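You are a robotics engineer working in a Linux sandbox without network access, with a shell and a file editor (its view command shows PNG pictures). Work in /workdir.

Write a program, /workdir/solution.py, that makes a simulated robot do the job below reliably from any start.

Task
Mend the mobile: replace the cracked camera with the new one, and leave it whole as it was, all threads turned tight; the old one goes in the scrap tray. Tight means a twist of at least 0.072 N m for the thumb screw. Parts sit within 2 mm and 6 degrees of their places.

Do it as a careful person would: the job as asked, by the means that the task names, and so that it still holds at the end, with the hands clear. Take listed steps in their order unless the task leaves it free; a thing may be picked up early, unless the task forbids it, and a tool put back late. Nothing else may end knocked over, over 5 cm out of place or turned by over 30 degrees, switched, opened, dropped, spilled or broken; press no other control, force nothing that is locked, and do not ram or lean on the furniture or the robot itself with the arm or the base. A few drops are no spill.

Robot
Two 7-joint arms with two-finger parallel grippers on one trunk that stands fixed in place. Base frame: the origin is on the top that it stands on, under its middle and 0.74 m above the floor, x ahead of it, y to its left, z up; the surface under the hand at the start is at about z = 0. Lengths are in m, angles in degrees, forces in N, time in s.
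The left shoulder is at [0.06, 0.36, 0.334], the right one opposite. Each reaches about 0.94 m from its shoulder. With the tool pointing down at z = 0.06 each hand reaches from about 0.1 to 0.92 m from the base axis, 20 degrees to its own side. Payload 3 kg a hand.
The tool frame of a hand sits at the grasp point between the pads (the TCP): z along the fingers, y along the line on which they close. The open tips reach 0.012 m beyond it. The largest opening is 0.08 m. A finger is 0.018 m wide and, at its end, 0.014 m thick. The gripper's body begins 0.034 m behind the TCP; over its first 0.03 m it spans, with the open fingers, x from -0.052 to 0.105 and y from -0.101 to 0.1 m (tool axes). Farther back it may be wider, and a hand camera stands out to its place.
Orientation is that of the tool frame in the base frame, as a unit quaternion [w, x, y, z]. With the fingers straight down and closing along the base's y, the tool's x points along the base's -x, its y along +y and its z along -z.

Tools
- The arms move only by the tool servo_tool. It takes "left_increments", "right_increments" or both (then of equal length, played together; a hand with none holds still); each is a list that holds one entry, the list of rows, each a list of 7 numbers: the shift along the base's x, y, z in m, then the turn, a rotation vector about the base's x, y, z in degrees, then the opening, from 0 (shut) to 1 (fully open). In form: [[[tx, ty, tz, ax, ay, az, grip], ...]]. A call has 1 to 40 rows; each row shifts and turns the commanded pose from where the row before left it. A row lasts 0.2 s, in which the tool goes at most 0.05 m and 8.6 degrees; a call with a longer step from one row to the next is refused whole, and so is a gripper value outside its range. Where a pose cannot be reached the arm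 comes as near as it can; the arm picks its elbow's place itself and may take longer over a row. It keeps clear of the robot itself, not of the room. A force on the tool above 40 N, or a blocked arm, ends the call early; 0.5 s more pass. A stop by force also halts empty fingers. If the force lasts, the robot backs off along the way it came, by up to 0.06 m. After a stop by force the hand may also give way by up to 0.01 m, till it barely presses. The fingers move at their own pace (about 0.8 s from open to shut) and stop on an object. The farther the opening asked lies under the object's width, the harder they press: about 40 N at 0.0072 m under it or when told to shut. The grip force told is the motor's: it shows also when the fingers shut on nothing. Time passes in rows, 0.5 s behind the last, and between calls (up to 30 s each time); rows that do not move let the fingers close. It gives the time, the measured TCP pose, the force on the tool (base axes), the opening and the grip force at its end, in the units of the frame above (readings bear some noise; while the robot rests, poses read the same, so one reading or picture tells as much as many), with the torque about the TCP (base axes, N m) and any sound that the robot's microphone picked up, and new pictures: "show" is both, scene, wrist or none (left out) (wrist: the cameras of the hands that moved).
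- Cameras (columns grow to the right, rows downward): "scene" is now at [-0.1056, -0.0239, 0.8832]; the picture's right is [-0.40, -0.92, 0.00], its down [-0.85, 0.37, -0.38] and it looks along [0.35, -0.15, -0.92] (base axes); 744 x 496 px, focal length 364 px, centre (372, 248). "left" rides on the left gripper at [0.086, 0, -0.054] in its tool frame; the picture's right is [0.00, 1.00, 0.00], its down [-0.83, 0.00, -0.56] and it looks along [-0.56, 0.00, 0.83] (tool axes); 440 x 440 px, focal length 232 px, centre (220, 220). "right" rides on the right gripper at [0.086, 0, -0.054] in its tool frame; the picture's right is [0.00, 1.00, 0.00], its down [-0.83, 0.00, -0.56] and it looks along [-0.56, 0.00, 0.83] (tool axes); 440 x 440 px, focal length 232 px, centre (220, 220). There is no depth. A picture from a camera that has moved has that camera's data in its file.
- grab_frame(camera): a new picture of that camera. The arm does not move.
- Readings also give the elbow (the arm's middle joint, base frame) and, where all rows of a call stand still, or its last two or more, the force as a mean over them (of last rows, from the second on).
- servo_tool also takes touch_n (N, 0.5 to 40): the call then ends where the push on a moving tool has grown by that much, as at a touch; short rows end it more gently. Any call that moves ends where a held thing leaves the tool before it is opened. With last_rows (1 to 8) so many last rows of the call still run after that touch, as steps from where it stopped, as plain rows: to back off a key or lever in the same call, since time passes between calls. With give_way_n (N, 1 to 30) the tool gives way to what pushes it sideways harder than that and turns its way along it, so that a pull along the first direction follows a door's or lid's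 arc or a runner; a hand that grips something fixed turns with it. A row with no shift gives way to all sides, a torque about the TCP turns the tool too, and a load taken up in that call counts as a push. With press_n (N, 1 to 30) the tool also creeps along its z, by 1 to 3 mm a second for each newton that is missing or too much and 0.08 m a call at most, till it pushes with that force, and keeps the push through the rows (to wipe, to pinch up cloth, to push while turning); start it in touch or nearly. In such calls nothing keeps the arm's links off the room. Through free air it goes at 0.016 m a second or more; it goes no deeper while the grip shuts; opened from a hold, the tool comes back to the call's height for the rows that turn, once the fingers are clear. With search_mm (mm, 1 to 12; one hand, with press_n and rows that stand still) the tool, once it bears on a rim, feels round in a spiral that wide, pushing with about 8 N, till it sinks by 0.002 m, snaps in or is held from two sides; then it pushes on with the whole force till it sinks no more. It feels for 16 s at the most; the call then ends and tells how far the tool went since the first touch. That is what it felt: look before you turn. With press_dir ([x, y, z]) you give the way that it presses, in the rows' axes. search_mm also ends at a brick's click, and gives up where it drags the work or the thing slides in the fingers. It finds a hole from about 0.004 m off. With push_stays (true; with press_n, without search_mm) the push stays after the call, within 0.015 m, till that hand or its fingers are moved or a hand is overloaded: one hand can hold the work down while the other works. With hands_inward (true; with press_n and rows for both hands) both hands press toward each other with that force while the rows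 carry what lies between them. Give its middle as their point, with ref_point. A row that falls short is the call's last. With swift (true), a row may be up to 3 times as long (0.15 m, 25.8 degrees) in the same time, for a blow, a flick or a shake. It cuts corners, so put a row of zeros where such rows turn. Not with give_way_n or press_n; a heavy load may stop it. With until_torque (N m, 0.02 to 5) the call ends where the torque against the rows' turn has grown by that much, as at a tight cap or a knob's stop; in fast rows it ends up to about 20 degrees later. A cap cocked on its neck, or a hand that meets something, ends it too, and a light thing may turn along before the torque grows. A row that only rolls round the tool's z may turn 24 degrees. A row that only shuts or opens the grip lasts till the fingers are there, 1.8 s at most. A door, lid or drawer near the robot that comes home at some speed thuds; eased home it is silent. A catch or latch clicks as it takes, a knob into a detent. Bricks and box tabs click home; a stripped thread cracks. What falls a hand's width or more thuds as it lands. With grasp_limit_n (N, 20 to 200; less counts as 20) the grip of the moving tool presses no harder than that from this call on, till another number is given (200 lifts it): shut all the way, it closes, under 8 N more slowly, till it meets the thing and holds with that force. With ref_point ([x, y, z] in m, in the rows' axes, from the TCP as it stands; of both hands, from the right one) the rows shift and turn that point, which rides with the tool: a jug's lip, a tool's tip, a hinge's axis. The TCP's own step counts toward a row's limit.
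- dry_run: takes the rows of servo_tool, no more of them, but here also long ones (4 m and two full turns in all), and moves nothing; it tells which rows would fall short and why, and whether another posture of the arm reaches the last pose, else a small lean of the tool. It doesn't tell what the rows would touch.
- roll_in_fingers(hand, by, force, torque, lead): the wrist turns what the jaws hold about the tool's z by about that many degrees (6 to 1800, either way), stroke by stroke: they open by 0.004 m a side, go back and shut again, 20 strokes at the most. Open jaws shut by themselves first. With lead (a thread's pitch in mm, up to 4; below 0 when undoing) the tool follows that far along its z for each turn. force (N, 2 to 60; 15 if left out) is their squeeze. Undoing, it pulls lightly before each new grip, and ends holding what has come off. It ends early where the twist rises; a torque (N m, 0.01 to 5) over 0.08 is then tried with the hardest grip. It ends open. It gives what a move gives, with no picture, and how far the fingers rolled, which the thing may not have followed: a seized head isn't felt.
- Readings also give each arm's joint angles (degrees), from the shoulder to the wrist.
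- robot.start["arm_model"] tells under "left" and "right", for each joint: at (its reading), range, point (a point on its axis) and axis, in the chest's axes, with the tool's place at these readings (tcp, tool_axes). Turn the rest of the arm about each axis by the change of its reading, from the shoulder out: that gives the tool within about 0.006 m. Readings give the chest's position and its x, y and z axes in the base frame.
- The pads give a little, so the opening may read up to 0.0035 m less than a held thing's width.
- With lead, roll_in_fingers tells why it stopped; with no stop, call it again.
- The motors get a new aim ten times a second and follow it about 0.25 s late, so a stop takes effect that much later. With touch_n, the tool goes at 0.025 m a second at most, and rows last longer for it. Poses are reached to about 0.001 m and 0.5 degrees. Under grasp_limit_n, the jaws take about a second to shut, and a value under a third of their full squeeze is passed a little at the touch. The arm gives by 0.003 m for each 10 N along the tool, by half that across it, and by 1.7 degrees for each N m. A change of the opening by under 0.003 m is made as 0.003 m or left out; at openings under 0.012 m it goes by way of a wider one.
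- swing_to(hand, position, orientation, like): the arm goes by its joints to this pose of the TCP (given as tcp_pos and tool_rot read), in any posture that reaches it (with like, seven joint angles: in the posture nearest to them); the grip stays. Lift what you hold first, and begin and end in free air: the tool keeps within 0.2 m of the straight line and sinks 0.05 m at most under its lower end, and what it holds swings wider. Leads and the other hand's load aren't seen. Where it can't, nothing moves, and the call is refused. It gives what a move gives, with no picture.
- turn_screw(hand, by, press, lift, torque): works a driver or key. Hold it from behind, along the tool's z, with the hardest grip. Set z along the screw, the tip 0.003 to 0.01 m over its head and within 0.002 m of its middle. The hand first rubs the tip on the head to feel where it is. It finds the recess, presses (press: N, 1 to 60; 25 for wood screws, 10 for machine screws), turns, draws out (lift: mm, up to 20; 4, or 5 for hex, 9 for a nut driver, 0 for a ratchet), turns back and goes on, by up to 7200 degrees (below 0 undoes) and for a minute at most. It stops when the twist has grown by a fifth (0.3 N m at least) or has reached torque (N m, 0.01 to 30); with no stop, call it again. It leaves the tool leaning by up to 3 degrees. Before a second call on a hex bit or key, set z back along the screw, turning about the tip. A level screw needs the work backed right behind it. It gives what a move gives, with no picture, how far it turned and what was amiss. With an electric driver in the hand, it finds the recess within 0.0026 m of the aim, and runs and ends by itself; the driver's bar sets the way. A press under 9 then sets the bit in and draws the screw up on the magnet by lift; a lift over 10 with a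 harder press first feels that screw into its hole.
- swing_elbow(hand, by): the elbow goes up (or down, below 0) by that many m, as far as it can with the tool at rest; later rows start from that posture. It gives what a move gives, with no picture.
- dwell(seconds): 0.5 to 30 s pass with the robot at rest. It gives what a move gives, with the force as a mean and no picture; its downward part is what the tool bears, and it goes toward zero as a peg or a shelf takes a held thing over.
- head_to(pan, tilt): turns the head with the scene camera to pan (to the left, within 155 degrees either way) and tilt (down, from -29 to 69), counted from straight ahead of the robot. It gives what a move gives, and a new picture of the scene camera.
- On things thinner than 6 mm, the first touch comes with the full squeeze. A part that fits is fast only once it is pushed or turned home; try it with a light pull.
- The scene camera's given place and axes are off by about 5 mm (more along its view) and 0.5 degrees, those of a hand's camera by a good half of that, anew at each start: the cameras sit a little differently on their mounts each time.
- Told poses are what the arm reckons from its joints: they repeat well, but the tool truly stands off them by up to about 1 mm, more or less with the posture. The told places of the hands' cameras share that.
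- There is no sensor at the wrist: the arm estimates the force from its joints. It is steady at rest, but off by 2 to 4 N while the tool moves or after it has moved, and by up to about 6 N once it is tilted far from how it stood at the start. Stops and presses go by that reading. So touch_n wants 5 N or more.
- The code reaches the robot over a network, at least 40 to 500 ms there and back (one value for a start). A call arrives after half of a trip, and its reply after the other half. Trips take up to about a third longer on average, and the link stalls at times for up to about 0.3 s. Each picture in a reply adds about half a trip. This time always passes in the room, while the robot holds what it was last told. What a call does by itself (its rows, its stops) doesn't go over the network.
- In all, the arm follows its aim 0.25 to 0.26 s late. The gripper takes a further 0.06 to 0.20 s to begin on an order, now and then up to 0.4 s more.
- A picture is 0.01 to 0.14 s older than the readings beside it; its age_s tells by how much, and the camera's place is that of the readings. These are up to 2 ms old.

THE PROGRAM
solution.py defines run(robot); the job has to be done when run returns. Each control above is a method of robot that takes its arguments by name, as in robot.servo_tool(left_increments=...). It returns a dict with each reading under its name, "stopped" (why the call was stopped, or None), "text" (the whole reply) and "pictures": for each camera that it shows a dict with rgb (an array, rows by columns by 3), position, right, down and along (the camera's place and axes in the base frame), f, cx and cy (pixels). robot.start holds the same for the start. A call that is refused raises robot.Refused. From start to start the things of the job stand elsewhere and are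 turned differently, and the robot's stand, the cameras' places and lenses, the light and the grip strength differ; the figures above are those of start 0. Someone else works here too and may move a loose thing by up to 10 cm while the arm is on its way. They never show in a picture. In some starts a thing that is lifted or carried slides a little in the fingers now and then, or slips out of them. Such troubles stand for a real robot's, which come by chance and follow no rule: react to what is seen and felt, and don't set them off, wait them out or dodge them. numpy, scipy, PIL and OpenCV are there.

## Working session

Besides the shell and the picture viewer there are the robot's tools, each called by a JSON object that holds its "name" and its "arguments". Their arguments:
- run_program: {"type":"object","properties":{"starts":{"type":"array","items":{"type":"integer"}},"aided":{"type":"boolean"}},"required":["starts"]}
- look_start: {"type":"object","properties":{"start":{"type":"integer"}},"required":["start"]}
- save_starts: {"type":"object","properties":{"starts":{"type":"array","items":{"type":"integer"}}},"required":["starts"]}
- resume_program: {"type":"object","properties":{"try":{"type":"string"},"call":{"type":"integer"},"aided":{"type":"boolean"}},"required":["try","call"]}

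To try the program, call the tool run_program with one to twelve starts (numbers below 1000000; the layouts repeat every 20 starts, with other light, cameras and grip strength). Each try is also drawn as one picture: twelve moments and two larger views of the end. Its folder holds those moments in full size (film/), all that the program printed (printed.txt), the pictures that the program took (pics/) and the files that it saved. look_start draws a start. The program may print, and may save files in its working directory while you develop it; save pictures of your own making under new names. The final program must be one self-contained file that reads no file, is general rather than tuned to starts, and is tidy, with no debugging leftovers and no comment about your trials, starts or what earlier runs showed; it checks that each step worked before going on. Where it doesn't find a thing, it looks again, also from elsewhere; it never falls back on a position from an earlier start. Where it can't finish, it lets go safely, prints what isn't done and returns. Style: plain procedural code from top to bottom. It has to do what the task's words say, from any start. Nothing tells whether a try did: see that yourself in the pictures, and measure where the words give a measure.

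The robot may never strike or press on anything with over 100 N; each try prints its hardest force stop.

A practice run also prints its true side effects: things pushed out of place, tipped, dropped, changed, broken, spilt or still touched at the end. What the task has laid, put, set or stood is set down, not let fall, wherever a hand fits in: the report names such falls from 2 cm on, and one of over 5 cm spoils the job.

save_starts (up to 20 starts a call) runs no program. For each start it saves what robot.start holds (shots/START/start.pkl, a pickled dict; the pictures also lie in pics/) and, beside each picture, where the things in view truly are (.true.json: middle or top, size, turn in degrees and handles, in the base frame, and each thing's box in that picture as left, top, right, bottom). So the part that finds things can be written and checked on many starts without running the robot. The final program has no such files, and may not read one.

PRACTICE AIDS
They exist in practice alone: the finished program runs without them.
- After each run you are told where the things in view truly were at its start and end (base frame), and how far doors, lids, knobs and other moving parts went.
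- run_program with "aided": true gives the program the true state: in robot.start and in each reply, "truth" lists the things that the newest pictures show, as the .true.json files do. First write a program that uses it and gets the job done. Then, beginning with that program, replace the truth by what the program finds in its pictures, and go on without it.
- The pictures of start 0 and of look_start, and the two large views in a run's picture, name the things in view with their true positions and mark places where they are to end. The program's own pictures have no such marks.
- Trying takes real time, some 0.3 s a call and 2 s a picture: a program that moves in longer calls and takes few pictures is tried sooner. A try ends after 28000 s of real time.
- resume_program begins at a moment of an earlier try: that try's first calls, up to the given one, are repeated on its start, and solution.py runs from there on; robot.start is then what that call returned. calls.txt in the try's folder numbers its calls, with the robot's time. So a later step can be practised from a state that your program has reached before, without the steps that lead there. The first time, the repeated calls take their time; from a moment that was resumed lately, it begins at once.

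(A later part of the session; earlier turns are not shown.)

```bash
cd /workdir && cat src/b_move.py
```

```text
# ---------------------------------------------------------------- moving

def make_arm(robot, side):
    sign = 1 if side == 'right' else -1
    arm = dict(robot=robot, side=side, sign=sign, shoulder=frame(0.06, -0.36 * sign),
               home=frame(0.45, -0.36, 0.45) if side == 'right' else frame(0.42, 0.48, 0.45),
               parked=False, grip=1.0, mount=np.zeros(6), load=None, in_hand=None)
    read(arm, robot.start)
    return arm


def read(arm, reply):
    """Takes over a reply's readings, and returns why the call was stopped."""
    w, x, y, z = reply[arm['side'] + '_tool_rot']
    arm['pose'] = frame(*reply[arm['side'] + '_tcp_pos'])
    arm['pose'][:3, :3] = Rotation.from_quat([x, y, z, w]).as_matrix() @ TOOL_TO_HAND
    arm['width'] = reply[arm['side'] + '_gripper_width']
    return reply.get('stopped')


def look(arm):
    read(arm, arm['robot'].dwell(seconds=0.5))
    picture = arm['robot'].grab_frame(camera=arm['side'])['pictures'][arm['side']]
    return make_view(picture, arm['pose'][:3, 3], arm['mount'])


def servo(arm, rows, **options):
    """Plays rows. True if nothing stopped them."""
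    rows = [[float(value) for value in row] for row in rows]
    for first in range(0, len(rows), 40):
        increments = {arm['side'] + '_increments': [rows[first:first + 40]]}
        arm['grip'] = rows[first:first + 40][-1][6]
        if read(arm, arm['robot'].servo_tool(**increments, **options)):
            return False
    return True


def set_grip(arm, grip, **options):
    servo(arm, [[0, 0, 0, 0, 0, 0, grip]], **options)


def grips(arm, thing):
    return -0.003 < arm['width'] - thing['width'] < 0.002


def bearing(arm, hand):
    x, y = hand[:2, 3] - arm['shoulder'][:2, 3]
    return np.degrees(np.arctan2(y, x))


def easy_yaw(arm, hand):
    """The heading of a hand at this place with its wrist in the middle of its range."""
    return bearing(arm, hand) + 45 * arm['sign']


def wrist_yaw(arm, hand):
    """A hand's heading, counted the way round that the wrist can turn."""
    return easy_yaw(arm, hand) + wrapped(yaw_of(hand) - easy_yaw(arm, hand))


def move(arm, goal, grip=None, pace=0.04, **options):
    """Moves the hand straight to a pose, at most pace m a row. True if it got there."""
    start, grip = arm['pose'], arm['grip'] if grip is None else grip
    yaws = np.array([wrist_yaw(arm, start), wrist_yaw(arm, goal)])
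    leans = np.array([Rotation.from_matrix((frame(yaw=-yaw_of(pose)) @ pose)[:3, :3]).as_rotvec(degrees=True)
                      for pose in (start, goal)])
    way = goal[:3, 3] - start[:3, 3]
    turn = abs(yaws[1] - yaws[0]) + np.linalg.norm(leans[1] - leans[0])
    count = int(max(np.linalg.norm(way) / pace, turn / 8)) + 1
    rows, gone, heading = [], np.zeros(3), Rotation.from_matrix(start[:3, :3])
    for part in np.arange(1, count + 1) / count:
        wanted = (Rotation.from_euler('z', yaws @ [1 - part, part], degrees=True)
                  * Rotation.from_rotvec([1 - part, part] @ leans, degrees=True))
        shift = np.round(part * way - gone, 4)
        spin = np.round((wanted * heading.inv()).as_rotvec(degrees=True), 1)
        gone, heading = gone + shift, Rotation.from_rotvec(spin, degrees=True) * heading
        rows.append([*shift, *spin, grip])
    return servo(arm, rows, **options) and close_to(arm['pose'], goal, 0.005, 3)


def reach(arm, goal, grip=None):
    """A move through free air, which has to succeed."""
    if not (move(arm, goal, grip) or move(arm, goal, grip, pace=0.02)):
        raise Unfinished(f"the {arm['side']} hand does not get to {np.round(goal[:3, 3], 3)}")


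def rise_to(arm, z):
    if arm['pose'][2, 3] < z - 0.003:
        reach(arm, raised(arm['pose'], z - arm['pose'][2, 3]))


def swing(arm, goal):
    """Swings the arm to a pose in free air, in a posture with its elbow up."""
    rise_to(arm, SWING_Z - 0.05)
    x, y, z, w = Rotation.from_matrix(goal[:3, :3] @ TOOL_TO_HAND).as_quat().tolist()
    shoulder = float(arm['sign'] * bearing(arm, goal))
    posture = [shoulder, -10, 0, 145, 0, 45, float(shoulder - arm['sign'] * wrist_yaw(arm, goal))]
    read(arm, arm['robot'].swing_to(hand=arm['side'], position=goal[:3, 3].tolist(), orientation=[w, x, y, z],
                                    like=posture))
    arm['parked'] = False
    if not close_to(arm['pose'], goal, 0.005, 3):
        reach(arm, goal)


def park(arm):
    if not arm['parked']:
        swing(arm, arm['home'])
        arm['parked'] = True


def travel(job, arm, goal, grip=None):
    """Takes a hand over all that lies on the mat to a pose; the other arm makes room first."""
    park(job['left'] if arm is job['right'] else job['right'])
    if arm['parked'] or goal[2, 3] >= SWING_Z:
        swing(arm, level(goal, SWING_Z))
    if apart(arm['pose'], goal) > 0.01 or abs(wrapped(yaw_of(goal) - yaw_of(arm['pose']))) > 15:
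        rise_to(arm, TRAVEL_Z)
        if goal[2, 3] < TRAVEL_Z:
            reach(arm, raised(goal, TRAVEL_Z - goal[2, 3]), grip)
    reach(arm, goal, grip)


def arm_for(job, place):
    """The arm to use at a place: the one that is out, if the place is neither too near nor too far for it."""
    def awkwardness(arm):
        distance = apart(arm['shoulder'], place)
        return arm['load'] is None, max(0.31 - distance, distance - 0.78, 0), arm['parked']
    return min(job['left'], job['right'], key=awkwardness)


def handiness(job, arm, hand):
    """Higher for a pose with room round the hand and little twist in the wrist."""
    outline = placed(hand, HAND_OUTLINE)[:, :2]
    room = min([np.linalg.norm(outline - centre, axis=1).min() - radius for centre, radius in ROBOT_COLUMNS]
               + [job['back'] - outline[:, 0].max(), 0.04])
    twist = abs(wrist_yaw(arm, hand) - easy_yaw(arm, hand))
    return room - 0.0001 * twist - (twist > 145)


def finger_room(job, hand, opening):
    """How far the open fingers of a hand stay from what is known to lie about."""
    corners = [(x, side * (0.04 * opening + y), -FINGER_TIP)
               for x in (-0.009, 0, 0.009) for y in (0, 0.007, 0.014) for side in (-1, 1)]
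    corners = placed(hand, corners)
    mobile = job['mobile']
    boxes = [(mobile @ frame(z=-0.013), 0.073, 0.036), (mobile @ frame(BATTERY_X, 0, BATTERY_Z), 0.027, 0.019),
             (mobile @ frame(SCREW_X), 0.0052, 0.0052), (mobile @ frame(-SCREW_X), 0.0052, 0.0052),
             (job['cover'], 0.066, 0.029), (level(job['scrap tray'], TRAY_RIM_Z), 0.05, 0.037)]
    room = 1.0
    for top, half_x, half_y in boxes:
        x, y, z = placed(np.linalg.inv(top), corners).T
        room = min(room, np.max([abs(x) - half_x, abs(y) - half_y, z], axis=0).min())
    return room


# ---------------------------------------------------------------- finding and handling things

def look_over(job, place, turn=0):
    """A view of a place from above, or None if the hand does not get there."""
    arm = arm_for(job, place)
    hands = [frame(*place[:2, 3], SEARCH_Z, yaw) for yaw in range(0, 360, 15)]
    try:
        travel(job, arm, max(hands, key=lambda hand: handiness(job, arm, hand)) @ frame(yaw=turn),
               None if arm['load'] else 1.0)
    except (Unfinished, job['robot'].Refused):
        return None
    return look(arm)


def seek(job, thing):
    """Finds a thing: first where it was seen last, then from all over the mat. Returns it as it lies."""
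    last = job[thing['name']]
    grid = [frame(job['mobile'][0, 3] + x, job['mobile'][1, 3] + y)
            for x in (-0.08, 0.08) for y in (-0.28, -0.14, 0, 0.14, 0.28)]
    tumbled = [dict(thing, **way) for way in (ON_ITS_SIDE, UPSIDE_DOWN) if 'face' in thing]
    views = []
    for place, turn in [(last, 0), (last, 80)] + [(place, 0) for place in sorted(grid, key=lambda p: apart(p, last))]:
        view = look_over(job, place, turn)
        pose = view and spot(view, thing, place)
        if pose is not None:
            job[thing['name']] = pose
            return thing
        views += [(view, place)] if view else []
    for view, place in views:
        for shape in tumbled:
            pose = spot(view, shape, place)
            if pose is not None and not (thing is NEW_CAMERA and apart(pose, job['cracked camera']) < 0.015):
                job[thing['name']] = pose
                return shape
    raise Unfinished(f"the {thing['name']} is nowhere to be seen")


def find_near(view, thing, pose, share=None):
    """The pose of a thing that should be about there, or None."""
    found = match(view, thing, round_about(pose), share)
    return None if found is None else turned_like(found, pose, thing['period'])


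def resting(view, thing, pose):
    """A measured pose made exact, where it is that of a camera that lies flat on a known surface."""
    tops = np.array([0, MAT_Z, COVER_Z + POCKET_Z - NEW_CAMERA['height']]) + thing['height']
    top = tops[abs(tops - pose[2, 3]).argmin()]
    if thing is COVER or tilt_of(pose) > 8 or abs(top - pose[2, 3]) > 0.003:
        return pose
    return fit(view, thing, level(pose, top), FLAT)[0]


def hand_poses(job, thing):
    """The poses in which a hand can take a thing. A camera is taken from straight above, however it leans."""
    pose = job[thing['name']]
    if thing is not COVER:
        pose = level(pose @ frame(z=-thing['height'] / 2), pose[2, 3])
    return [pose @ frame(z=thing['grip_z'], yaw=yaw) for yaw in range(0, 360, min(thing['period'], 180))]


def inspect(job, arm, thing):
    """Lines the open hand up just over a thing and measures its pose from there. False if it is gone."""
    def merit(hand):
        room = 0 if thing is COVER else min(finger_room(job, hand, thing['opening']), 0.004)
        return handiness(job, arm, hand) + 10 * room

    for _ in range(3):
        aim = job[thing['name']]
        travel(job, arm, max(hand_poses(job, thing), key=merit) @ frame(z=thing['hover']), thing['opening'])
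        view = look(arm)
        pose = find_near(view, thing, aim)
        if pose is None:
            return False
        job[thing['name']] = resting(view, thing, pose)
        if close_to(job[thing['name']], aim, 0.004, 8):
            break
    return True


def take(job, arm, thing):
    """Takes the thing under the hand and lifts it clear. True if it is in the hand."""
    hand = min(hand_poses(job, thing), key=lambda hand: abs(wrapped(yaw_of(hand) - yaw_of(arm['pose']))))
    reach(arm, hand @ frame(z=0.02))
    if move(arm, hand, pace=0.004, touch_n=9):
        set_grip(arm, 0, grasp_limit_n=30)
    if arm['grip'] > 0 or not grips(arm, thing):
        release(arm, thing)
        return False
    pose = job['cover'] if thing is COVER else hand @ frame(z=-thing['grip_z'])
    x, _, z = (np.linalg.inv(arm['pose']) @ pose)[:3, 3]
    arm['load'], arm['in_hand'] = thing, frame(x, 0, z, 180 * round((yaw_of(pose) - yaw_of(hand)) / 180))
    lowest = placed(pose, thing['edges'][:, :3])[:, 2].min() - thing['height']
    move(arm, raised(arm['pose'], max(CARRY_Z - lowest, 0.008)), pace=0.005)
    return check_load(job, arm)


def check_load(job, arm):
    """False if the held thing has left the fingers. The cover can swivel in them, so its seat is measured anew."""
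    thing = arm['load']
    read(arm, arm['robot'].dwell(seconds=0.5))
    expected = job[thing['name']] = arm['pose'] @ arm['in_hand']
    if not grips(arm, thing):
        arm['load'] = None
        return False
    pose = find_near(look(arm), thing, expected, share=0.55) if thing is COVER else None
    if pose is not None:
        arm['in_hand'] = np.linalg.inv(arm['pose']) @ pose
    return True


def carry(job, arm, goal):
    """Carries the held thing, upright and low, till it hangs over a goal. False if it was lost."""
    over = level(goal, max(CARRY_Z + arm['load']['height'], goal[2, 3] + 0.012))
    for _ in range(4):
        move(arm, over @ np.linalg.inv(arm['in_hand']), pace=0.02)
        if not check_load(job, arm):
            return False
        if close_to(arm['pose'] @ arm['in_hand'], over, 0.002, 2):
            return True
    raise Unfinished(f"the {arm['load']['name']} cannot be brought to its place")


def set_down(job, arm, goal):
    """Carries the held thing to a goal, lowers it till it touches and lets go. False if it was lost on the way."""
    thing = arm['load']
    if not carry(job, arm, goal):
        return False
    hand = goal @ np.linalg.inv(arm['in_hand'])
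    move(arm, raised(hand, arm['pose'][2, 3] - hand[2, 3] - 0.002))
    move(arm, raised(hand, -0.008), pace=0.0015, touch_n=7)
    job[thing['name']], held = arm['pose'] @ arm['in_hand'], grips(arm, thing)
    release(arm, thing)
    return held


def release(arm, thing):
    set_grip(arm, thing['opening'])
    arm['load'] = None
    move(arm, arm['pose'] @ frame(z=thing['hover']), pace=0.015)
```

```bash
cd /workdir && cat src/c_job.py; cat src/hook.py; cat build.sh
```

```text
# ---------------------------------------------------------------- the screws

def look_at_screw(job, side, yaw):
    """Looks from over a screw. Updates the mobile's pose, and returns the height of the head over the cover."""
    arm = job['right']
    for z, turn in ((TRAVEL_Z, 0), (TRAVEL_Z + 0.015, 90)):
        hole = job['mobile'] @ frame(side * SCREW_X)
        travel(job, arm, frame(*hole[:2, 3], z, yaw + turn), SCREW['opening'])
        view = look(arm)
        cover = find_near(view, COVER, job['mobile'], share=0.5)
        if cover is None or not is_closed(cover):
            continue
        job['mobile'] = job['cover'] = level(cover, COVER_Z)
        heads = [fit(view, SCREW, cover @ frame(side * SCREW_X, 0, height, yaw + turn - yaw_of(cover)), SCREW['free'])
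                 for height in np.arange(0.008, 0.018, 0.0015)]
        head, seen = max(heads, key=lambda result: result[1])
        if seen >= 0.55:
            return head[2, 3] - cover[2, 3]
    raise Unfinished('a thumb screw is not seen in its hole in the closed cover')


def is_closed(cover):
    return abs(cover[2, 3] - COVER_Z) < 0.001 and tilt_of(cover) < 1.2


def hole_offsets(cover, model):
    """How far the two screw holes of the cover lie from where another pose of it has them."""
    holes = [[-SCREW_X, 0, 0], [SCREW_X, 0, 0]]
    return placed(cover, holes) - placed(model, holes)


def screw_yaw(job):
    """The heading, across the mobile, from which a screw is looked at."""
    return yaw_of(turned_like(job['mobile'] @ frame(yaw=90), frame(), 180))


def straddle_screw(job, side, height, way):
    """Puts the open fingers round a head of this height, with the wrist wound up for strokes that way."""
    arm, hole = job['right'], job['mobile'] @ frame(side * SCREW_X)
    hand = frame(*hole[:2, 3], COVER_Z + max(height + 0.0045, 0.013), easy_yaw(arm, hole) - 132 * way)
    travel(job, arm, level(hand, TRAVEL_Z), SCREW['opening'])
    reach(arm, raised(hand, 0.014))
    if not move(arm, hand, pace=0.004, touch_n=9):
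        raise Unfinished('the fingers do not get round a thumb screw')


def strokes(arm, count, way, squeeze):
    """Turns a screw by strokes of 264 degrees, out (1) or in (-1), with the hand following its pitch."""
    for _ in range(count):
        follows = arm['pose'][2, 3] > COVER_Z + 0.0135 if way < 0 else arm['pose'][2, 3] < COVER_Z + 0.0175
        climbs = np.diff(np.round(follows * way * PITCH / 15 * np.arange(12), 4))
        rows = ([[0, 0, 0, 0, 0, 0, 0]] + [[0, 0, climb, 0, 0, 24 * way, 0] for climb in climbs]
                + [[0, 0, 0, 0, 0, 0, SCREW['opening']]] + [[0, 0, 0, 0, 0, -24 * way, SCREW['opening']]] * 11)
        if not servo(arm, rows, grasp_limit_n=squeeze):
            set_grip(arm, SCREW['opening'])
            return


def comes_free(job):
    """Lifts the screw between the fingers a little, and sees whether the mobile stays behind."""
    arm = job['right']
    set_grip(arm, 0, grasp_limit_n=20)
    down, held = arm['pose'], grips(arm, SCREW)
    move(arm, raised(down, 0.0025), pace=0.001)
    cover = find_near(look(arm), COVER, job['cover'], share=0.45)
    move(arm, down, pace=0.001)
    set_grip(arm, SCREW['opening'])
    return held and cover is not None and hole_offsets(cover, job['cover'])[:, 2].max() < 0.001


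def undo_screws(job):
    """Turns both screws out of their threads. They stay in the cover's holes, where they cannot get lost."""
    arm = job['right']
    for side in (-1, 1):
        for count in (9, 3, 3, 6):
            height = look_at_screw(job, side, screw_yaw(job))
            straddle_screw(job, side, height, 1)
            strokes(arm, count, 1, 200)
            if comes_free(job):
                break
        else:
            raise Unfinished('a thumb screw does not come out of its thread')


def free_caught_screws(job):
    """Frees the screws of a cover that has dropped onto the mobile.

    A screw that its thread has only just caught has to go in a little before it comes out.
    """
    arm = job['right']
    for side, off in zip((-1, 1), hole_offsets(turned_like(job['cover'], job['mobile'], 180), job['mobile'])):
        if np.linalg.norm(off[:2]) > 0.0025 or off[2] > 0.007:
            continue
        for _ in range(TRIES):
            straddle_screw(job, side, HEAD_HEIGHT + THREAD_LENGTH, 0)
            servo(arm, [[0, 0, 0, 0, 0, 0, 0]] + [[0, 0, 0, 0, 0, turn, 0] for turn in [-24] * 4 + [0] + [24] * 8],
                  grasp_limit_n=20)
            if comes_free(job):
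                break
        else:
            raise Unfinished('a thumb screw does not come out of its thread')


def tighten(arm):
    """Turns the screw between the fingers till it takes the twist, then once more till the pads slip on it."""
    reply = arm['robot'].roll_in_fingers(hand=arm['side'], by=720, force=20, torque=TWIST, lead=1000 * PITCH)
    arm['grip'] = SCREW['opening']
    if 'rose to the torque' not in (read(arm, reply) or ''):
        return False
    servo(arm, [[0, 0, 0, 0, 0, 0, 0]] + [[0, 0, 0, 0, 0, -8, 0]] * 4 + [[0, 0, 0, 0, 0, 0, SCREW['opening']]],
          grasp_limit_n=28)
    return True


def do_up_screws(job):
    arm = job['right']
    for side in (1, -1):
        height = look_at_screw(job, side, screw_yaw(job))
        for _ in range(TRIES):
            straddle_screw(job, side, height, -1)
            strokes(arm, int(np.clip(height - HEAD_HEIGHT + 0.001, 0, THREAD_LENGTH + 0.0002) / PITCH * 360 / 264), -1, 20)
            tight = tighten(arm)
            height = look_at_screw(job, side, screw_yaw(job))
            if tight and height < HEAD_HEIGHT + 0.001:
                break
        else:
            raise Unfinished('a thumb screw does not get tight')


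# ---------------------------------------------------------------- the steps of the job

def survey(job):
    """Finds the mat and the mobile with the head, and gauges both hand cameras on the mobile's cover."""
    for arm in (job['left'], job['right']):
        rise_to(arm, 0.36)
    for arm in (job['left'], job['right']):
        park(arm)
    for pan, tilt in ((0, 66), (-30, 62), (30, 62), (0, 50)):
        view = make_view(job['robot'].head_to(pan=pan, tilt=tilt)['pictures']['scene'])
        mats = patches(view, is_teal, frame(0.35, 0, MAT_Z), 0.06)
        covers = patches(view, is_yellow, level(mats[0][0], COVER_Z), 0.003) if mats else []
        if covers:
            break
    else:
        raise Unfinished('the mobile is not seen on a work mat')
    mat, length, width = mats[0]
    corners = placed(mat, [[x * length, y * width, 0] for x in (-0.5, 0.5) for y in (-0.5, 0.5)])
    job['back'] = corners[:, 0].max() + 0.04
    job['cover'] = covers[0][0]
    tray = spot(view, TRAY, mat)
    job['scrap tray'] = mat if tray is None else tray
    specks = [pose for pose, length, _ in patches(view, lambda rgb: ~is_teal(rgb), level(mat, 0.019), 0.00015)
              if length < 0.035]
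    job['new camera'] = specks[0] if specks else mat
    for arm in (job['left'], job['right']):
        gauge_camera(job, arm)
    job['cracked camera'] = job['mobile'] @ frame(POCKET_X, 0, POCKET_Z)


def gauge_camera(job, arm):
    """Looks at the cover from four sides to learn just how a hand's camera sits on its mount."""
    for z in (SEARCH_Z, SEARCH_Z + 0.04, SEARCH_Z + 0.08):
        travel(job, arm, frame(*job['cover'][:2, 3], z), 1.0)
        views = [look(arm)]
        cover = spot(views[0], COVER, job['cover'])
        if cover is None:
            continue
        for yaw, height in ((80, 0.08), (160, 0.07), (230, 0.1)):
            travel(job, arm, frame(*cover[:2, 3], height, yaw * arm['sign']))
            views.append(look(arm))
        result = calibrate(views, cover)
        if result is not None:
            arm['mount'], job['cover'] = result
            job['mobile'] = job['cover']
            return
    raise Unfinished(f"the {arm['side']} hand's camera does not see the mobile well")


def free_spot(job):
    """A bare place on the mat for the cover and the fingers round it, on the side away from the tray if there is one."""
    arm, mobile, size = job['right'], job['mobile'], 0.002
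    away = 1 if job['scrap tray'][1, 3] <= mobile[1, 3] else -1
    for side, margin in ((away, 0.018), (away, 0.006), (-away, 0.006)):
        middle = frame(0, 0.17 * side) @ level(mobile, MAT_Z)
        travel(job, arm, frame(middle[0, 3] + 0.03, middle[1, 3], SWING_Z), 1.0)
        view = look(arm)
        rgb, points, inside = from_above(view, view['rgb'], middle, 90, size)
        bare = cv2.medianBlur(np.uint8(inside & is_teal(rgb)), 3)
        footprint = np.ones((int((0.108 + 2 * margin) / size), int((0.132 + 2 * margin) / size)), np.uint8)
        spots = points[cv2.erode(bare, footprint, borderValue=0) > 0]
        spots = spots[(spots[:, 0] < job['back'] - 0.13) & (np.linalg.norm(spots - arm['shoulder'][:3, 3], axis=1) > 0.31)]
        if len(spots):
            x, y, _ = spots[np.linalg.norm(spots - middle[:3, 3], axis=1).argmin()]
            return frame(x, y, MAT_Z + COVER['height'], yaw_of(mobile))
    raise Unfinished('there is no room on the mat for the cover')


def locate_cover(job):
    """Finds the cover and leaves the right hand over it."""
    for _ in range(TRIES):
        seek(job, COVER)
        if inspect(job, job['right'], COVER):
            return
    raise Unfinished('the cover does not stay in sight')


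def lies_on_mat(cover):
    return abs(cover[2, 3] - MAT_Z - COVER['height']) < 0.002 and tilt_of(cover) < 2


def take_off_cover(job):
    arm = job['right']
    for _ in range(TRIES):
        goal = free_spot(job)
        locate_cover(job)
        if take(job, arm, COVER):
            set_down(job, arm, goal)
        locate_cover(job)
        if lies_on_mat(job['cover']):
            return
        free_caught_screws(job)
    raise Unfinished('the cover does not get onto the mat')


def look_inside(job, arm):
    """Looks into the open mobile and updates its pose."""
    for z, shift in ((0.09, 0.03), (0.11, 0.02), (0.11, 0.05)):
        hands = [level(job['mobile'] @ frame(yaw=yaw) @ frame(shift), z) for yaw in (0, 180)]
        travel(job, arm, max(hands, key=lambda hand: handiness(job, arm, hand)), 1.0)
        view = look(arm)
        mobile = match(view, OPEN_MOBILE, [job['mobile']])
        if mobile is not None:
            exact, seen = fit(view, POSTS, mobile, FLAT)
            job['mobile'] = exact if seen > 0.8 else mobile
            return
    raise Unfinished('the open mobile does not look as it should')


def handier_way(job, arm, goal):
    """A goal for the held camera as it is or turned half round, whichever suits the arm."""
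    return max(goal, goal @ frame(yaw=180), key=lambda pose: handiness(job, arm, pose))


def put_in_tray(job, arm):
    """Sets the held camera down in the middle of the tray, once the tray is seen to be still there."""
    for _ in range(TRIES):
        middle = raised(job['scrap tray'], arm['load']['height'])
        yaw = max(range(0, 360, 15),
                  key=lambda yaw: handiness(job, arm, middle @ frame(yaw=yaw)) + 0.015 * abs(np.sin(np.radians(yaw))))
        if not carry(job, arm, middle @ frame(yaw=yaw)):
            return
        if shows_tray(look(arm), job['scrap tray'], arm['pose']):
            set_down(job, arm, middle @ frame(yaw=yaw))
            return
        seek(job, TRAY)
    raise Unfinished('the scrap tray does not stay in sight')


def scrap_old_camera(job):
    park(job['right'])
    for _ in range(TRIES + 1):
        camera = seek(job, OLD_CAMERA)
        seek(job, TRAY)
        x, y, _ = placed(np.linalg.inv(job['scrap tray']), job['cracked camera'][:3, 3])
        if abs(x) < 0.042 and abs(y) < 0.03:
            return
        arm = arm_for(job, job['cracked camera'])
        if inspect(job, arm, camera) and take(job, arm, camera):
            put_in_tray(job, arm)
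    raise Unfinished('the cracked camera does not get into the tray')


def roll_upright(job, arm):
    """Rolls the tumbled camera in the hand over its edges till its lens is up, and takes it again.

    This is done on the battery, where a leaning hand stays above all else. False if it was lost.
    """
    camera = arm['load']
    stage = turned_like(job['mobile'] @ frame(BATTERY_X, 0, BATTERY_Z, 90), frame(yaw=179), 180)
    heights = [camera['height']] + [ON_ITS_SIDE['height']] * (camera['period'] == 90)
    near_face = arm['pose'] @ arm['in_hand'] @ frame(-0.0065, 0, -0.009, pitch=-90)
    way = 1 if len(heights) == 2 or shows_face(look(arm), NEW_CAMERA, near_face) else -1
    if not set_down(job, arm, stage @ frame(z=camera['height'])):
        return False
    before, after = (-20, 45)[::way]
    for height in heights:
        hand = stage @ frame(z=height / 2, pitch=before) @ frame(z=0.015)
        reach(arm, hand @ frame(z=0.025))
        move(arm, hand, pace=0.004, touch_n=9)
        set_grip(arm, 0, grasp_limit_n=30)
        hand = stage @ frame(-0.004 * way, pitch=after) @ frame(z=0.015)
        reach(arm, raised(arm['pose'], 0.008))
        reach(arm, raised(hand, 0.018))
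        move(arm, raised(hand, 0.007), pace=0.0015, touch_n=7)
        release(arm, camera)
    job['new camera'] = stage @ frame(z=NEW_CAMERA['height'])
    reach(arm, job['new camera'] @ frame(z=NEW_CAMERA['hover']))
    return take(job, arm, NEW_CAMERA)


def spot_beside(job, arm):
    """A bare place on the mat beside the mobile, for the held camera."""
    goals = [level(job['mobile'] @ frame(x, y, 0, yaw), MAT_Z + NEW_CAMERA['height'])
             for y in (-0.075, 0.075) for x in (0, 0.03) for yaw in (0, 180)]
    return max(goals, key=lambda goal: min(finger_room(job, goal, NEW_CAMERA['opening']), 0.01)
               + 0.1 * handiness(job, arm, goal))


def seat_new_camera(job):
    """Puts the new camera in its pocket. One that is not flat on the mat is first set down there."""
    for _ in range(2 * TRIES):
        camera = seek(job, NEW_CAMERA)
        arm = arm_for(job, job['new camera'])
        look_inside(job, arm)
        if not inspect(job, arm, camera):
            continue
        pose, pocket = job['new camera'], job['mobile'] @ frame(POCKET_X, 0, POCKET_Z)
        if camera is NEW_CAMERA and close_to(turned_like(pose, pocket, 90), pocket, 0.0015, 5):
            return
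        if take(job, arm, camera) and (camera is NEW_CAMERA or roll_upright(job, arm)):
            ready = camera is NEW_CAMERA and tilt_of(pose) < 0.1 and pose[2, 3] < 0.02
            set_down(job, arm, handier_way(job, arm, pocket) if ready else spot_beside(job, arm))
    raise Unfinished('the new camera does not go into its pocket')


def lower_cover(job, arm):
    """Lines the held cover's screws up just over their threads, and lets it settle on the mobile from there.

    A thread pulls a screw into line as it catches it, and flings it out if the cover cannot follow.
    The arm's joints stick and jump, so it is nudged by half of what is amiss till it stands right.
    """
    goal = raised(job['mobile'], HANGING_Z)
    if not carry(job, arm, goal):
        return
    move(arm, raised(goal, 0.004) @ np.linalg.inv(arm['in_hand']), pace=0.005)
    if not check_load(job, arm):
        return
    for tolerance in np.linspace(0.00025, 0.0007, 60):
        off = hole_offsets(arm['pose'] @ arm['in_hand'], goal)
        if not grips(arm, COVER) or (np.linalg.norm(off[:, :2], axis=1).max() < tolerance
                                     and abs(off[:, 2]).max() < 0.001):
            break
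        move(arm, halfway(arm['pose'], goal @ np.linalg.inv(arm['in_hand'])))
    job['cover'] = job['mobile']
    release(arm, COVER)


def put_on_cover(job):
    arm = job['right']
    for _ in range(TRIES):
        look_inside(job, arm)
        locate_cover(job)
        if take(job, arm, COVER):
            lower_cover(job, arm)
        locate_cover(job)
        if is_closed(job['cover']) and close_to(job['cover'], job['mobile'], 0.003, 3):
            job['mobile'] = job['cover'] = level(job['cover'], COVER_Z)
            return
        if not lies_on_mat(job['cover']):
            free_caught_screws(job)
            take_off_cover(job)
        seat_new_camera(job)
    raise Unfinished('the cover does not sit down on the mobile')


def withdraw(arm):
    """Sets down what a hand still holds, and takes the hand out of the way."""
    if arm['load'] is not None:
        move(arm, raised(arm['pose'], 0.015 - arm['pose'][2, 3]), pace=0.002, touch_n=7)
        release(arm, arm['load'])
    elif arm['grip'] == 0:
        set_grip(arm, SCREW['opening'])
    park(arm)


def run(robot):
    job = dict(robot=robot, left=make_arm(robot, 'left'), right=make_arm(robot, 'right'))
    steps = [('find the mobile', survey),
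             ('undo the screws', undo_screws),
             ('take off the cover', take_off_cover),
             ('put the cracked camera in the scrap tray', scrap_old_camera),
             ('seat the new camera', seat_new_camera),
             ('put on the cover', put_on_cover),
             ('tighten the screws', do_up_screws)]
    for done, (_, step) in enumerate(steps):
        try:
            step(job)
        except (Unfinished, robot.Refused) as reason:
            print(f"Stopped because {reason}. Not done: {', '.join(name for name, _ in steps[done:])}.")
            break
    else:
        print('The mobile is mended.')
    for arm in (job['left'], job['right']):
        try:
            withdraw(arm)
        except (Unfinished, robot.Refused) as reason:
            print(f"The {arm['side']} hand is not back in its place: {reason}.")


# ======== practice-only logging hook
import pickle as _pk, traceback as _tb, sys as _sys
_LOG, _S = [], dict(t=0, truth=None, out=open('trace.txt', 'w', buffering=1))
def _p(*a): print('%6.1f' % _S['t'], *a, file=_S['out'])
def _d(P):
    if P is None: return 'None'
    return '[%.1f %.1f %.1f | %.1f %.1f %.1f]' % (*(P[:3, 3] * 1000), *Rotation.from_matrix(P[:3, :3]).as_euler('ZYX', degrees=True))
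def _who(n=2):
    f = _sys._getframe(n); out = []
    while f is not None and len(out) < 3:
        if f.f_code.co_name in _MINE: out.append(f.f_code.co_name)
        f = f.f_back
    return '<'.join(out)
_MINE = {k for k, v in list(globals().items()) if callable(v) and not k.startswith('_')} - {'servo', 'run'}
class _Proxy:
    def __init__(s, r): s._r = r; s.start = r.start; s.Refused = r.Refused; s.n = 0
    def __getattr__(s, k):
        f = getattr(s._r, k)
        def g(**kw):
            r = f(**kw); s.n += 1
            _S['t'] = r.get('time_s', _S['t'])
            if r.get('pictures'): _S['truth'] = r.get('truth'); _S['pic'] = list(r['pictures'].values())[0]
            h = kw.get('hand') or ('left' if 'left_increments' in kw else 'right' if 'right_increments' in kw else None)
            if h:
                extra = [l for l in r['text'].split('\n') if not l.startswith(('left', 'right', 'time', 'chest', 'head', 'stopped', 'stops so'))]
                _p('  #%d' % s.n, _who(), h[0], r[h + '_tcp_pos'], 'w', r[h + '_gripper_width'], 'F', r[h + '_ft_force'], 'J', [round(j) for j in r[h + '_joint angles']], '!! ' + r['stopped'] if r['stopped'] else '', *(['>>'] + extra if extra else []))
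            return r
        return g
_NAMES = {'cover': 'yellow back cover', 'open mobile': 'rugged mobile'}
def _true(name):
    return [(t['centre'][:2], t['foot_top_z'][1], t['yaw'], t['tilt']) for t in _S['truth'] or [] if t['name'] == _NAMES.get(name, name)]
_mv = make_view
def make_view(picture, tcp=None, mount=np.zeros(6)):
    v = _mv(picture, tcp, mount); v['n'] = len(_LOG)
    _LOG.append(dict(tag=_who(), hand='-', pic=picture, pos=None if tcp is None else np.round(tcp, 4).tolist(), mount=mount, truth=_S['truth'], t=_S['t']))
    return v
_look = look
def look(arm):
    v = _look(arm); _LOG[-1].update(hand=arm['side'], H=arm['pose'], in_hand=arm['in_hand'], width=arm['width']); return v
_fit = fit
def fit(*a):
    r = _fit(*a); _S['share'] = max(_S.get('share', 0), r[1]); return r
def _wrap(name):
    f = globals()[name]
    def g(view, thing, *a, **k):
        _S['share'] = 0
        r = f(view, thing, *a, **k)
        if not (name == 'match' and _sys._getframe(1).f_code.co_name in ('find_near', 'spot', 'calibrate')):
            _p('v%d' % view['n'], name, _who(), thing['name'], _d(r), '%.2f' % _S['share'], 'true', _true(thing['name']))
        return r
    globals()[name] = g
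for _n in ('match', 'spot', 'find_near'): _wrap(_n)
def _wrap2(name, show):
    f = globals()[name]
    def g(*a, **k):
        r = f(*a, **k); _p('=', name, show(r, *a)); return r
    globals()[name] = g
_wrap2('calibrate', lambda r, *a: r and (np.round(r[0][:3] * 1000, 1), np.round(np.degrees(r[0][3:]), 2), _d(r[1])))
_wrap2('look_at_screw', lambda r, *a: ('%.1f' % (r * 1000), _true('thumb screw')))
_wrap2('shows_tray', lambda r, v, tray, hand: (r, _d(tray), _d(hand)))
_wrap2('comes_free', lambda r, *a: r)
_wrap2('check_load', lambda r, job, arm: (r, _d(arm['in_hand'])))
_wrap2('free_spot', lambda r, *a: _d(r))
_wrap2('inspect', lambda r, job, arm, thing: (r, thing.get('face'), thing['height'], _d(job[thing['name']])))
_wrap2('set_down', lambda r, job, arm, goal: (r, _d(goal)))
_release = release
def release(arm, thing):
    if thing is COVER and arm['load'] is not None: _p('= release cover at', _d(arm['pose'] @ arm['in_hand']))
    _release(arm, thing)
_wrap2('look_inside', lambda r, job, arm: _d(job['mobile']))
_run = run
def run(robot):
    try:
        _run(_Proxy(robot))
    except Exception:
        _tb.print_exc(file=_sys.stdout)
    finally:
        _pk.dump(_LOG, open('log.pkl', 'wb'))
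#!/bin/sh
cd /workdir
cat src/a_see.py src/b_move.py src/c_job.py > src/final.py
if [ "$1" = final ]; then cp src/final.py solution.py; else cat src/final.py src/hook.py $2 > solution.py; fi
python3 -m py_compile solution.py && wc -l solution.py
```

```bash
cd /workdir && ./build.sh
```

```text
1133 solution.py
```

{"name": "run_program", "arguments": {"starts": [7], "aided": true}}

```text
start 7: the program ran to its end; ended at 483 s after 257 calls; force stops 0; side effects: none; picture: runs/037_start7/film.png
truly, at the start (base frame, m): new camera middle [0.192, -0.084, 0.013], turned -132.0 degrees; yellow back cover middle [0.295, -0.02, 0.023], turned -90.0 degrees; scrap top [0.165, -0.209, 0.01], turned 30.0 degrees; rugged mobile leaflet middle [0.578, -0.037, 0.133], turned -91.0 degrees; teal work mat middle [0.31, -0.02, 0.008], turned -90.0 degrees; rugged mobile middle [0.295, -0.02, 0.018], turned -90.0 degrees
truly, at the end (base frame, m): thick phone battery middle [0.295, -0.002, 0.021], turned -91.0 degrees; new camera middle [0.295, -0.053, 0.022], turned -91.0 degrees; yellow back cover middle [0.295, -0.02, 0.023], turned -91.0 degrees; thumb screw middle [0.294, -0.076, 0.032], turned 87.0 degrees; cracked camera middle [0.164, -0.209, 0.017], turned -119.0 degrees; scrap top [0.165, -0.209, 0.01], turned 30.0 degrees
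Stopped because a thumb screw is not seen in its hole in the closed cover. Not done: tighten the screws.
```

```bash
cd /workdir; grep -v "^ *[0-9.]*   #" runs/037_start7/trace.txt | cut -c1-220 | tail -50; grep '!!' runs/037_start7/trace.txt | cut -c1-250
```

```text
 245.7 v20 spot seek<scrap_old_camera cracked camera [295.6 -50.7 33.2 | -89.6 -2.1 -0.1] 0.77 true [([0.295, -0.054], 0.028, -90.0, 0)]
 249.0 v21 spot seek<scrap_old_camera scrap tray [164.1 -208.9 10.0 | 30.7 0.0 0.0] 0.00 true [([0.165, -0.209], 0.028, 30.0, 0)]
 252.7 v22 find_near inspect<scrap_old_camera cracked camera [295.2 -52.1 29.6 | -89.2 -2.1 -0.8] 0.83 true [([0.295, -0.054], 0.028, -90.0, 0)]
 254.7 v23 find_near inspect<scrap_old_camera cracked camera [294.9 -52.2 29.6 | -90.0 -1.3 -0.8] 0.85 true [([0.295, -0.054], 0.028, -90.0, 0)]
 254.7 = inspect (True, 'cracks', 0.013, '[294.9 -53.4 28.0 | -89.6 0.0 0.0]')
 261.5 = check_load (True, '[-0.4 0.0 -3.7 | 0.0 0.0 0.0]')
 265.3 = check_load (True, '[-0.4 0.0 -3.7 | 0.0 0.0 0.0]')
 266.4 = shows_tray (np.True_, '[164.1 -208.9 10.0 | 30.7 0.0 0.0]', '[163.7 -209.4 57.2 | -119.1 -0.4 0.0]')
 268.2 = check_load (True, '[-0.4 0.0 -3.7 | 0.0 0.0 0.0]')
 275.7 = set_down (True, '[164.1 -208.9 23.0 | -119.3 0.0 0.0]')
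 277.9 v25 spot seek<scrap_old_camera cracked camera [165.2 -206.7 27.9 | -118.9 -1.7 1.4] 0.81 true [([0.164, -0.209], 0.023, -119.0, 0)]
 280.0 v26 spot seek<scrap_old_camera scrap tray [165.0 -208.4 10.0 | 30.7 0.0 0.0] 0.00 true [([0.165, -0.209], 0.028, 30.0, 0)]
 282.6 v27 spot seek<seat_new_camera new camera [192.9 -81.6 24.5 | 137.9 -1.2 3.4] 0.87 true [([0.192, -0.084], 0.019, -132.0, 0)]
 285.5 v28 match look_inside<seat_new_camera open mobile [294.1 -20.5 32.0 | -90.0 0.0 0.0] 0.82 true [([0.295, -0.021], 0.029, -90.0, 0)]
 285.5 = look_inside [294.1 -20.7 32.0 | -90.0 0.0 0.0]
 289.2 v29 find_near inspect<seat_new_camera new camera [192.3 -83.3 20.5 | 139.5 1.8 3.7] 0.87 true [([0.192, -0.084], 0.019, -132.0, 0)]
 291.3 v30 find_near inspect<seat_new_camera new camera [191.7 -83.5 19.6 | 139.0 0.2 3.8] 0.88 true [([0.192, -0.084], 0.019, -132.0, 0)]
 291.3 = inspect (True, 'lens', 0.013, '[191.6 -83.6 19.0 | 138.9 0.0 0.0]')
 298.2 = check_load (True, '[0.8 0.0 -4.1 | 0.0 0.0 0.0]')
 301.0 = check_load (True, '[0.8 0.0 -4.1 | 0.0 0.0 0.0]')
 307.7 = set_down (True, '[294.1 -53.7 28.0 | -90.0 0.0 0.0]')
 310.2 v31 spot seek<seat_new_camera new camera [294.3 -51.5 32.0 | -89.8 -2.7 -0.8] 0.77 true [([0.294, -0.054], 0.028, -90.0, 0)]
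 312.6 v32 match look_inside<seat_new_camera open mobile [294.2 -20.5 32.0 | -90.1 0.0 0.0] 0.87 true [([0.295, -0.021], 0.029, -90.0, 0)]
 312.6 = look_inside [294.2 -20.7 32.0 | -90.1 0.0 0.0]
 315.4 v33 find_near inspect<seat_new_camera new camera [293.8 -52.3 29.3 | -89.9 -1.9 0.5] 0.88 true [([0.294, -0.054], 0.028, -90.0, 0)]
 317.5 v34 find_near inspect<seat_new_camera new camera [293.9 -52.2 29.5 | -90.4 -2.3 -0.2] 0.88 true [([0.294, -0.054], 0.028, -90.0, 0)]
 317.5 = inspect (True, 'lens', 0.013, '[293.9 -53.2 28.0 | -90.1 0.0 0.0]')
 326.5 v35 match look_inside<put_on_cover open mobile [293.9 -20.8 32.0 | -91.2 0.0 0.0] 0.88 true [([0.295, -0.021], 0.029, -90.0, 0)]
 326.5 = look_inside [293.9 -20.6 32.0 | -91.2 0.0 0.0]
 329.2 v36 spot seek<locate_cover<put_on_cover cover [295.3 149.5 23.1 | -90.4 -0.1 0.1] 0.99 true [([0.296, 0.15], 0.023, -89.0, 0)]
 333.9 v37 find_near inspect<locate_cover<put_on_cover cover [295.4 149.4 23.1 | -90.4 -0.1 0.1] 0.98 true [([0.296, 0.15], 0.023, -89.0, 0)]
 333.9 = inspect (True, None, 0.017, '[295.4 149.4 23.1 | -90.4 -0.1 0.1]')
 343.7 v38 find_near check_load<take<put_on_cover cover [295.6 149.3 57.9 | -90.4 0.0 -0.1] 0.87 true [([0.296, 0.149], 0.058, -89.0, 0)]
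 343.7 = check_load (True, '[0.1 0.1 1.6 | -179.8 -0.1 -0.0]')
 349.1 v39 find_near check_load<carry<lower_cover cover [293.7 -20.9 51.2 | -92.0 -0.3 0.0] 0.94 true [([0.294, -0.021], 0.051, -91.0, 0)]
 349.1 = check_load (True, '[0.2 0.1 -3.6 | 179.1 0.0 0.0]')
 353.0 v40 find_near check_load<carry<lower_cover cover [294.4 -20.4 57.2 | -91.5 0.2 0.0] 0.94 true [([0.295, -0.02], 0.057, -91.0, 0)]
 353.0 = check_load (True, '[0.2 0.1 -3.6 | 179.2 0.0 0.0]')
 357.6 v41 find_near check_load<lower_cover<put_on_cover cover [293.7 -20.6 44.2 | -91.0 0.2 -0.0] 0.94 true [([0.294, -0.021], 0.044, -90.0, 0)]
 357.6 = check_load (True, '[0.2 0.1 -3.6 | 179.1 -0.0 0.2]')
 361.6 = release cover at [294.1 -20.6 39.6 | -91.1 -0.2 0.1]
 366.1 v42 spot seek<locate_cover<put_on_cover cover [294.4 -20.0 32.3 | -91.2 -0.1 0.1] 0.97 true [([0.295, -0.02], 0.032, -90.0, 0)]
 370.2 v43 find_near inspect<locate_cover<put_on_cover cover [294.3 -20.1 32.0 | -91.3 -0.1 -0.0] 0.97 true [([0.295, -0.02], 0.032, -90.0, 0)]
 370.2 = inspect (True, None, 0.017, '[294.3 -20.1 32.0 | -91.3 -0.1 -0.0]')
 375.0 v44 find_near look_at_screw<do_up_screws cover [295.3 -20.0 32.1 | -91.3 -0.2 -0.1] 0.92 true [([0.295, -0.02], 0.032, -90.0, 0)]
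 375.0 = look_at_screw ('12.8', [([0.296, 0.027], 0.05, 179.0, 90), ([0.294, -0.075], 0.045, 89.0, 0)])
 469.7 v45 find_near look_at_screw<do_up_screws cover [295.6 -20.4 32.1 | -92.0 -0.2 -0.1] 0.92 true [([0.295, -0.02], 0.032, -91.0, 0)]
 469.7 = look_at_screw ('8.8', [([0.3, 0.027], 0.048, 179.0, 90), ([0.294, -0.076], 0.041, 87.0, 0)])
 473.2 v46 find_near look_at_screw<do_up_screws cover [293.9 -20.1 32.1 | -91.9 -0.1 -0.1] 0.91 true [([0.295, -0.02], 0.032, -91.0, 0)]
 478.4 v47 find_near look_at_screw<do_up_screws cover [294.0 -20.3 32.2 | -91.9 -0.1 -0.0] 0.87 true [([0.295, -0.02], 0.032, -91.0, 0)]
 227.8   #104 move<set_down<take_off_cover r [0.2953, 0.1494, 0.0223] w 0.0578 F [2.0, -0.2, -1.5] J [64, 34, 1, 122, -2, 24, -23] !! stopped in row 25 (right hand): the force on the tool changed by as much as was asked; the commanded pose now lies o
 273.6   #141 move<set_down<put_in_tray l [0.164, -0.2091, 0.0266] w 0.0172 F [-0.3, -0.1, 0.3] J [69, 36, 9, 119, -12, 26, -31] !! stopped in row 20 (left hand): the force on the tool changed by as much as was asked; the commanded pose now lies on t
 305.6   #171 move<set_down<seat_new_camera l [0.294, -0.0529, 0.0348] w 0.0172 F [0.4, 0.5, -0.6] J [58, 24, 2, 141, -4, 15, -27] !! stopped in row 16 (left hand): the force on the tool changed by as much as was asked; the commanded pose now lies on
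 463.6   #244 tighten<do_up_screws r [0.2943, -0.0753, 0.0451] w 0.0241 F [0.6, -1.3, -1.2] J [56, 13, -4, 160, 7, 7, -29] !! the twist at the wrist rose to the torque asked for >> fingers rolled: 328.0 strokes: 4
```

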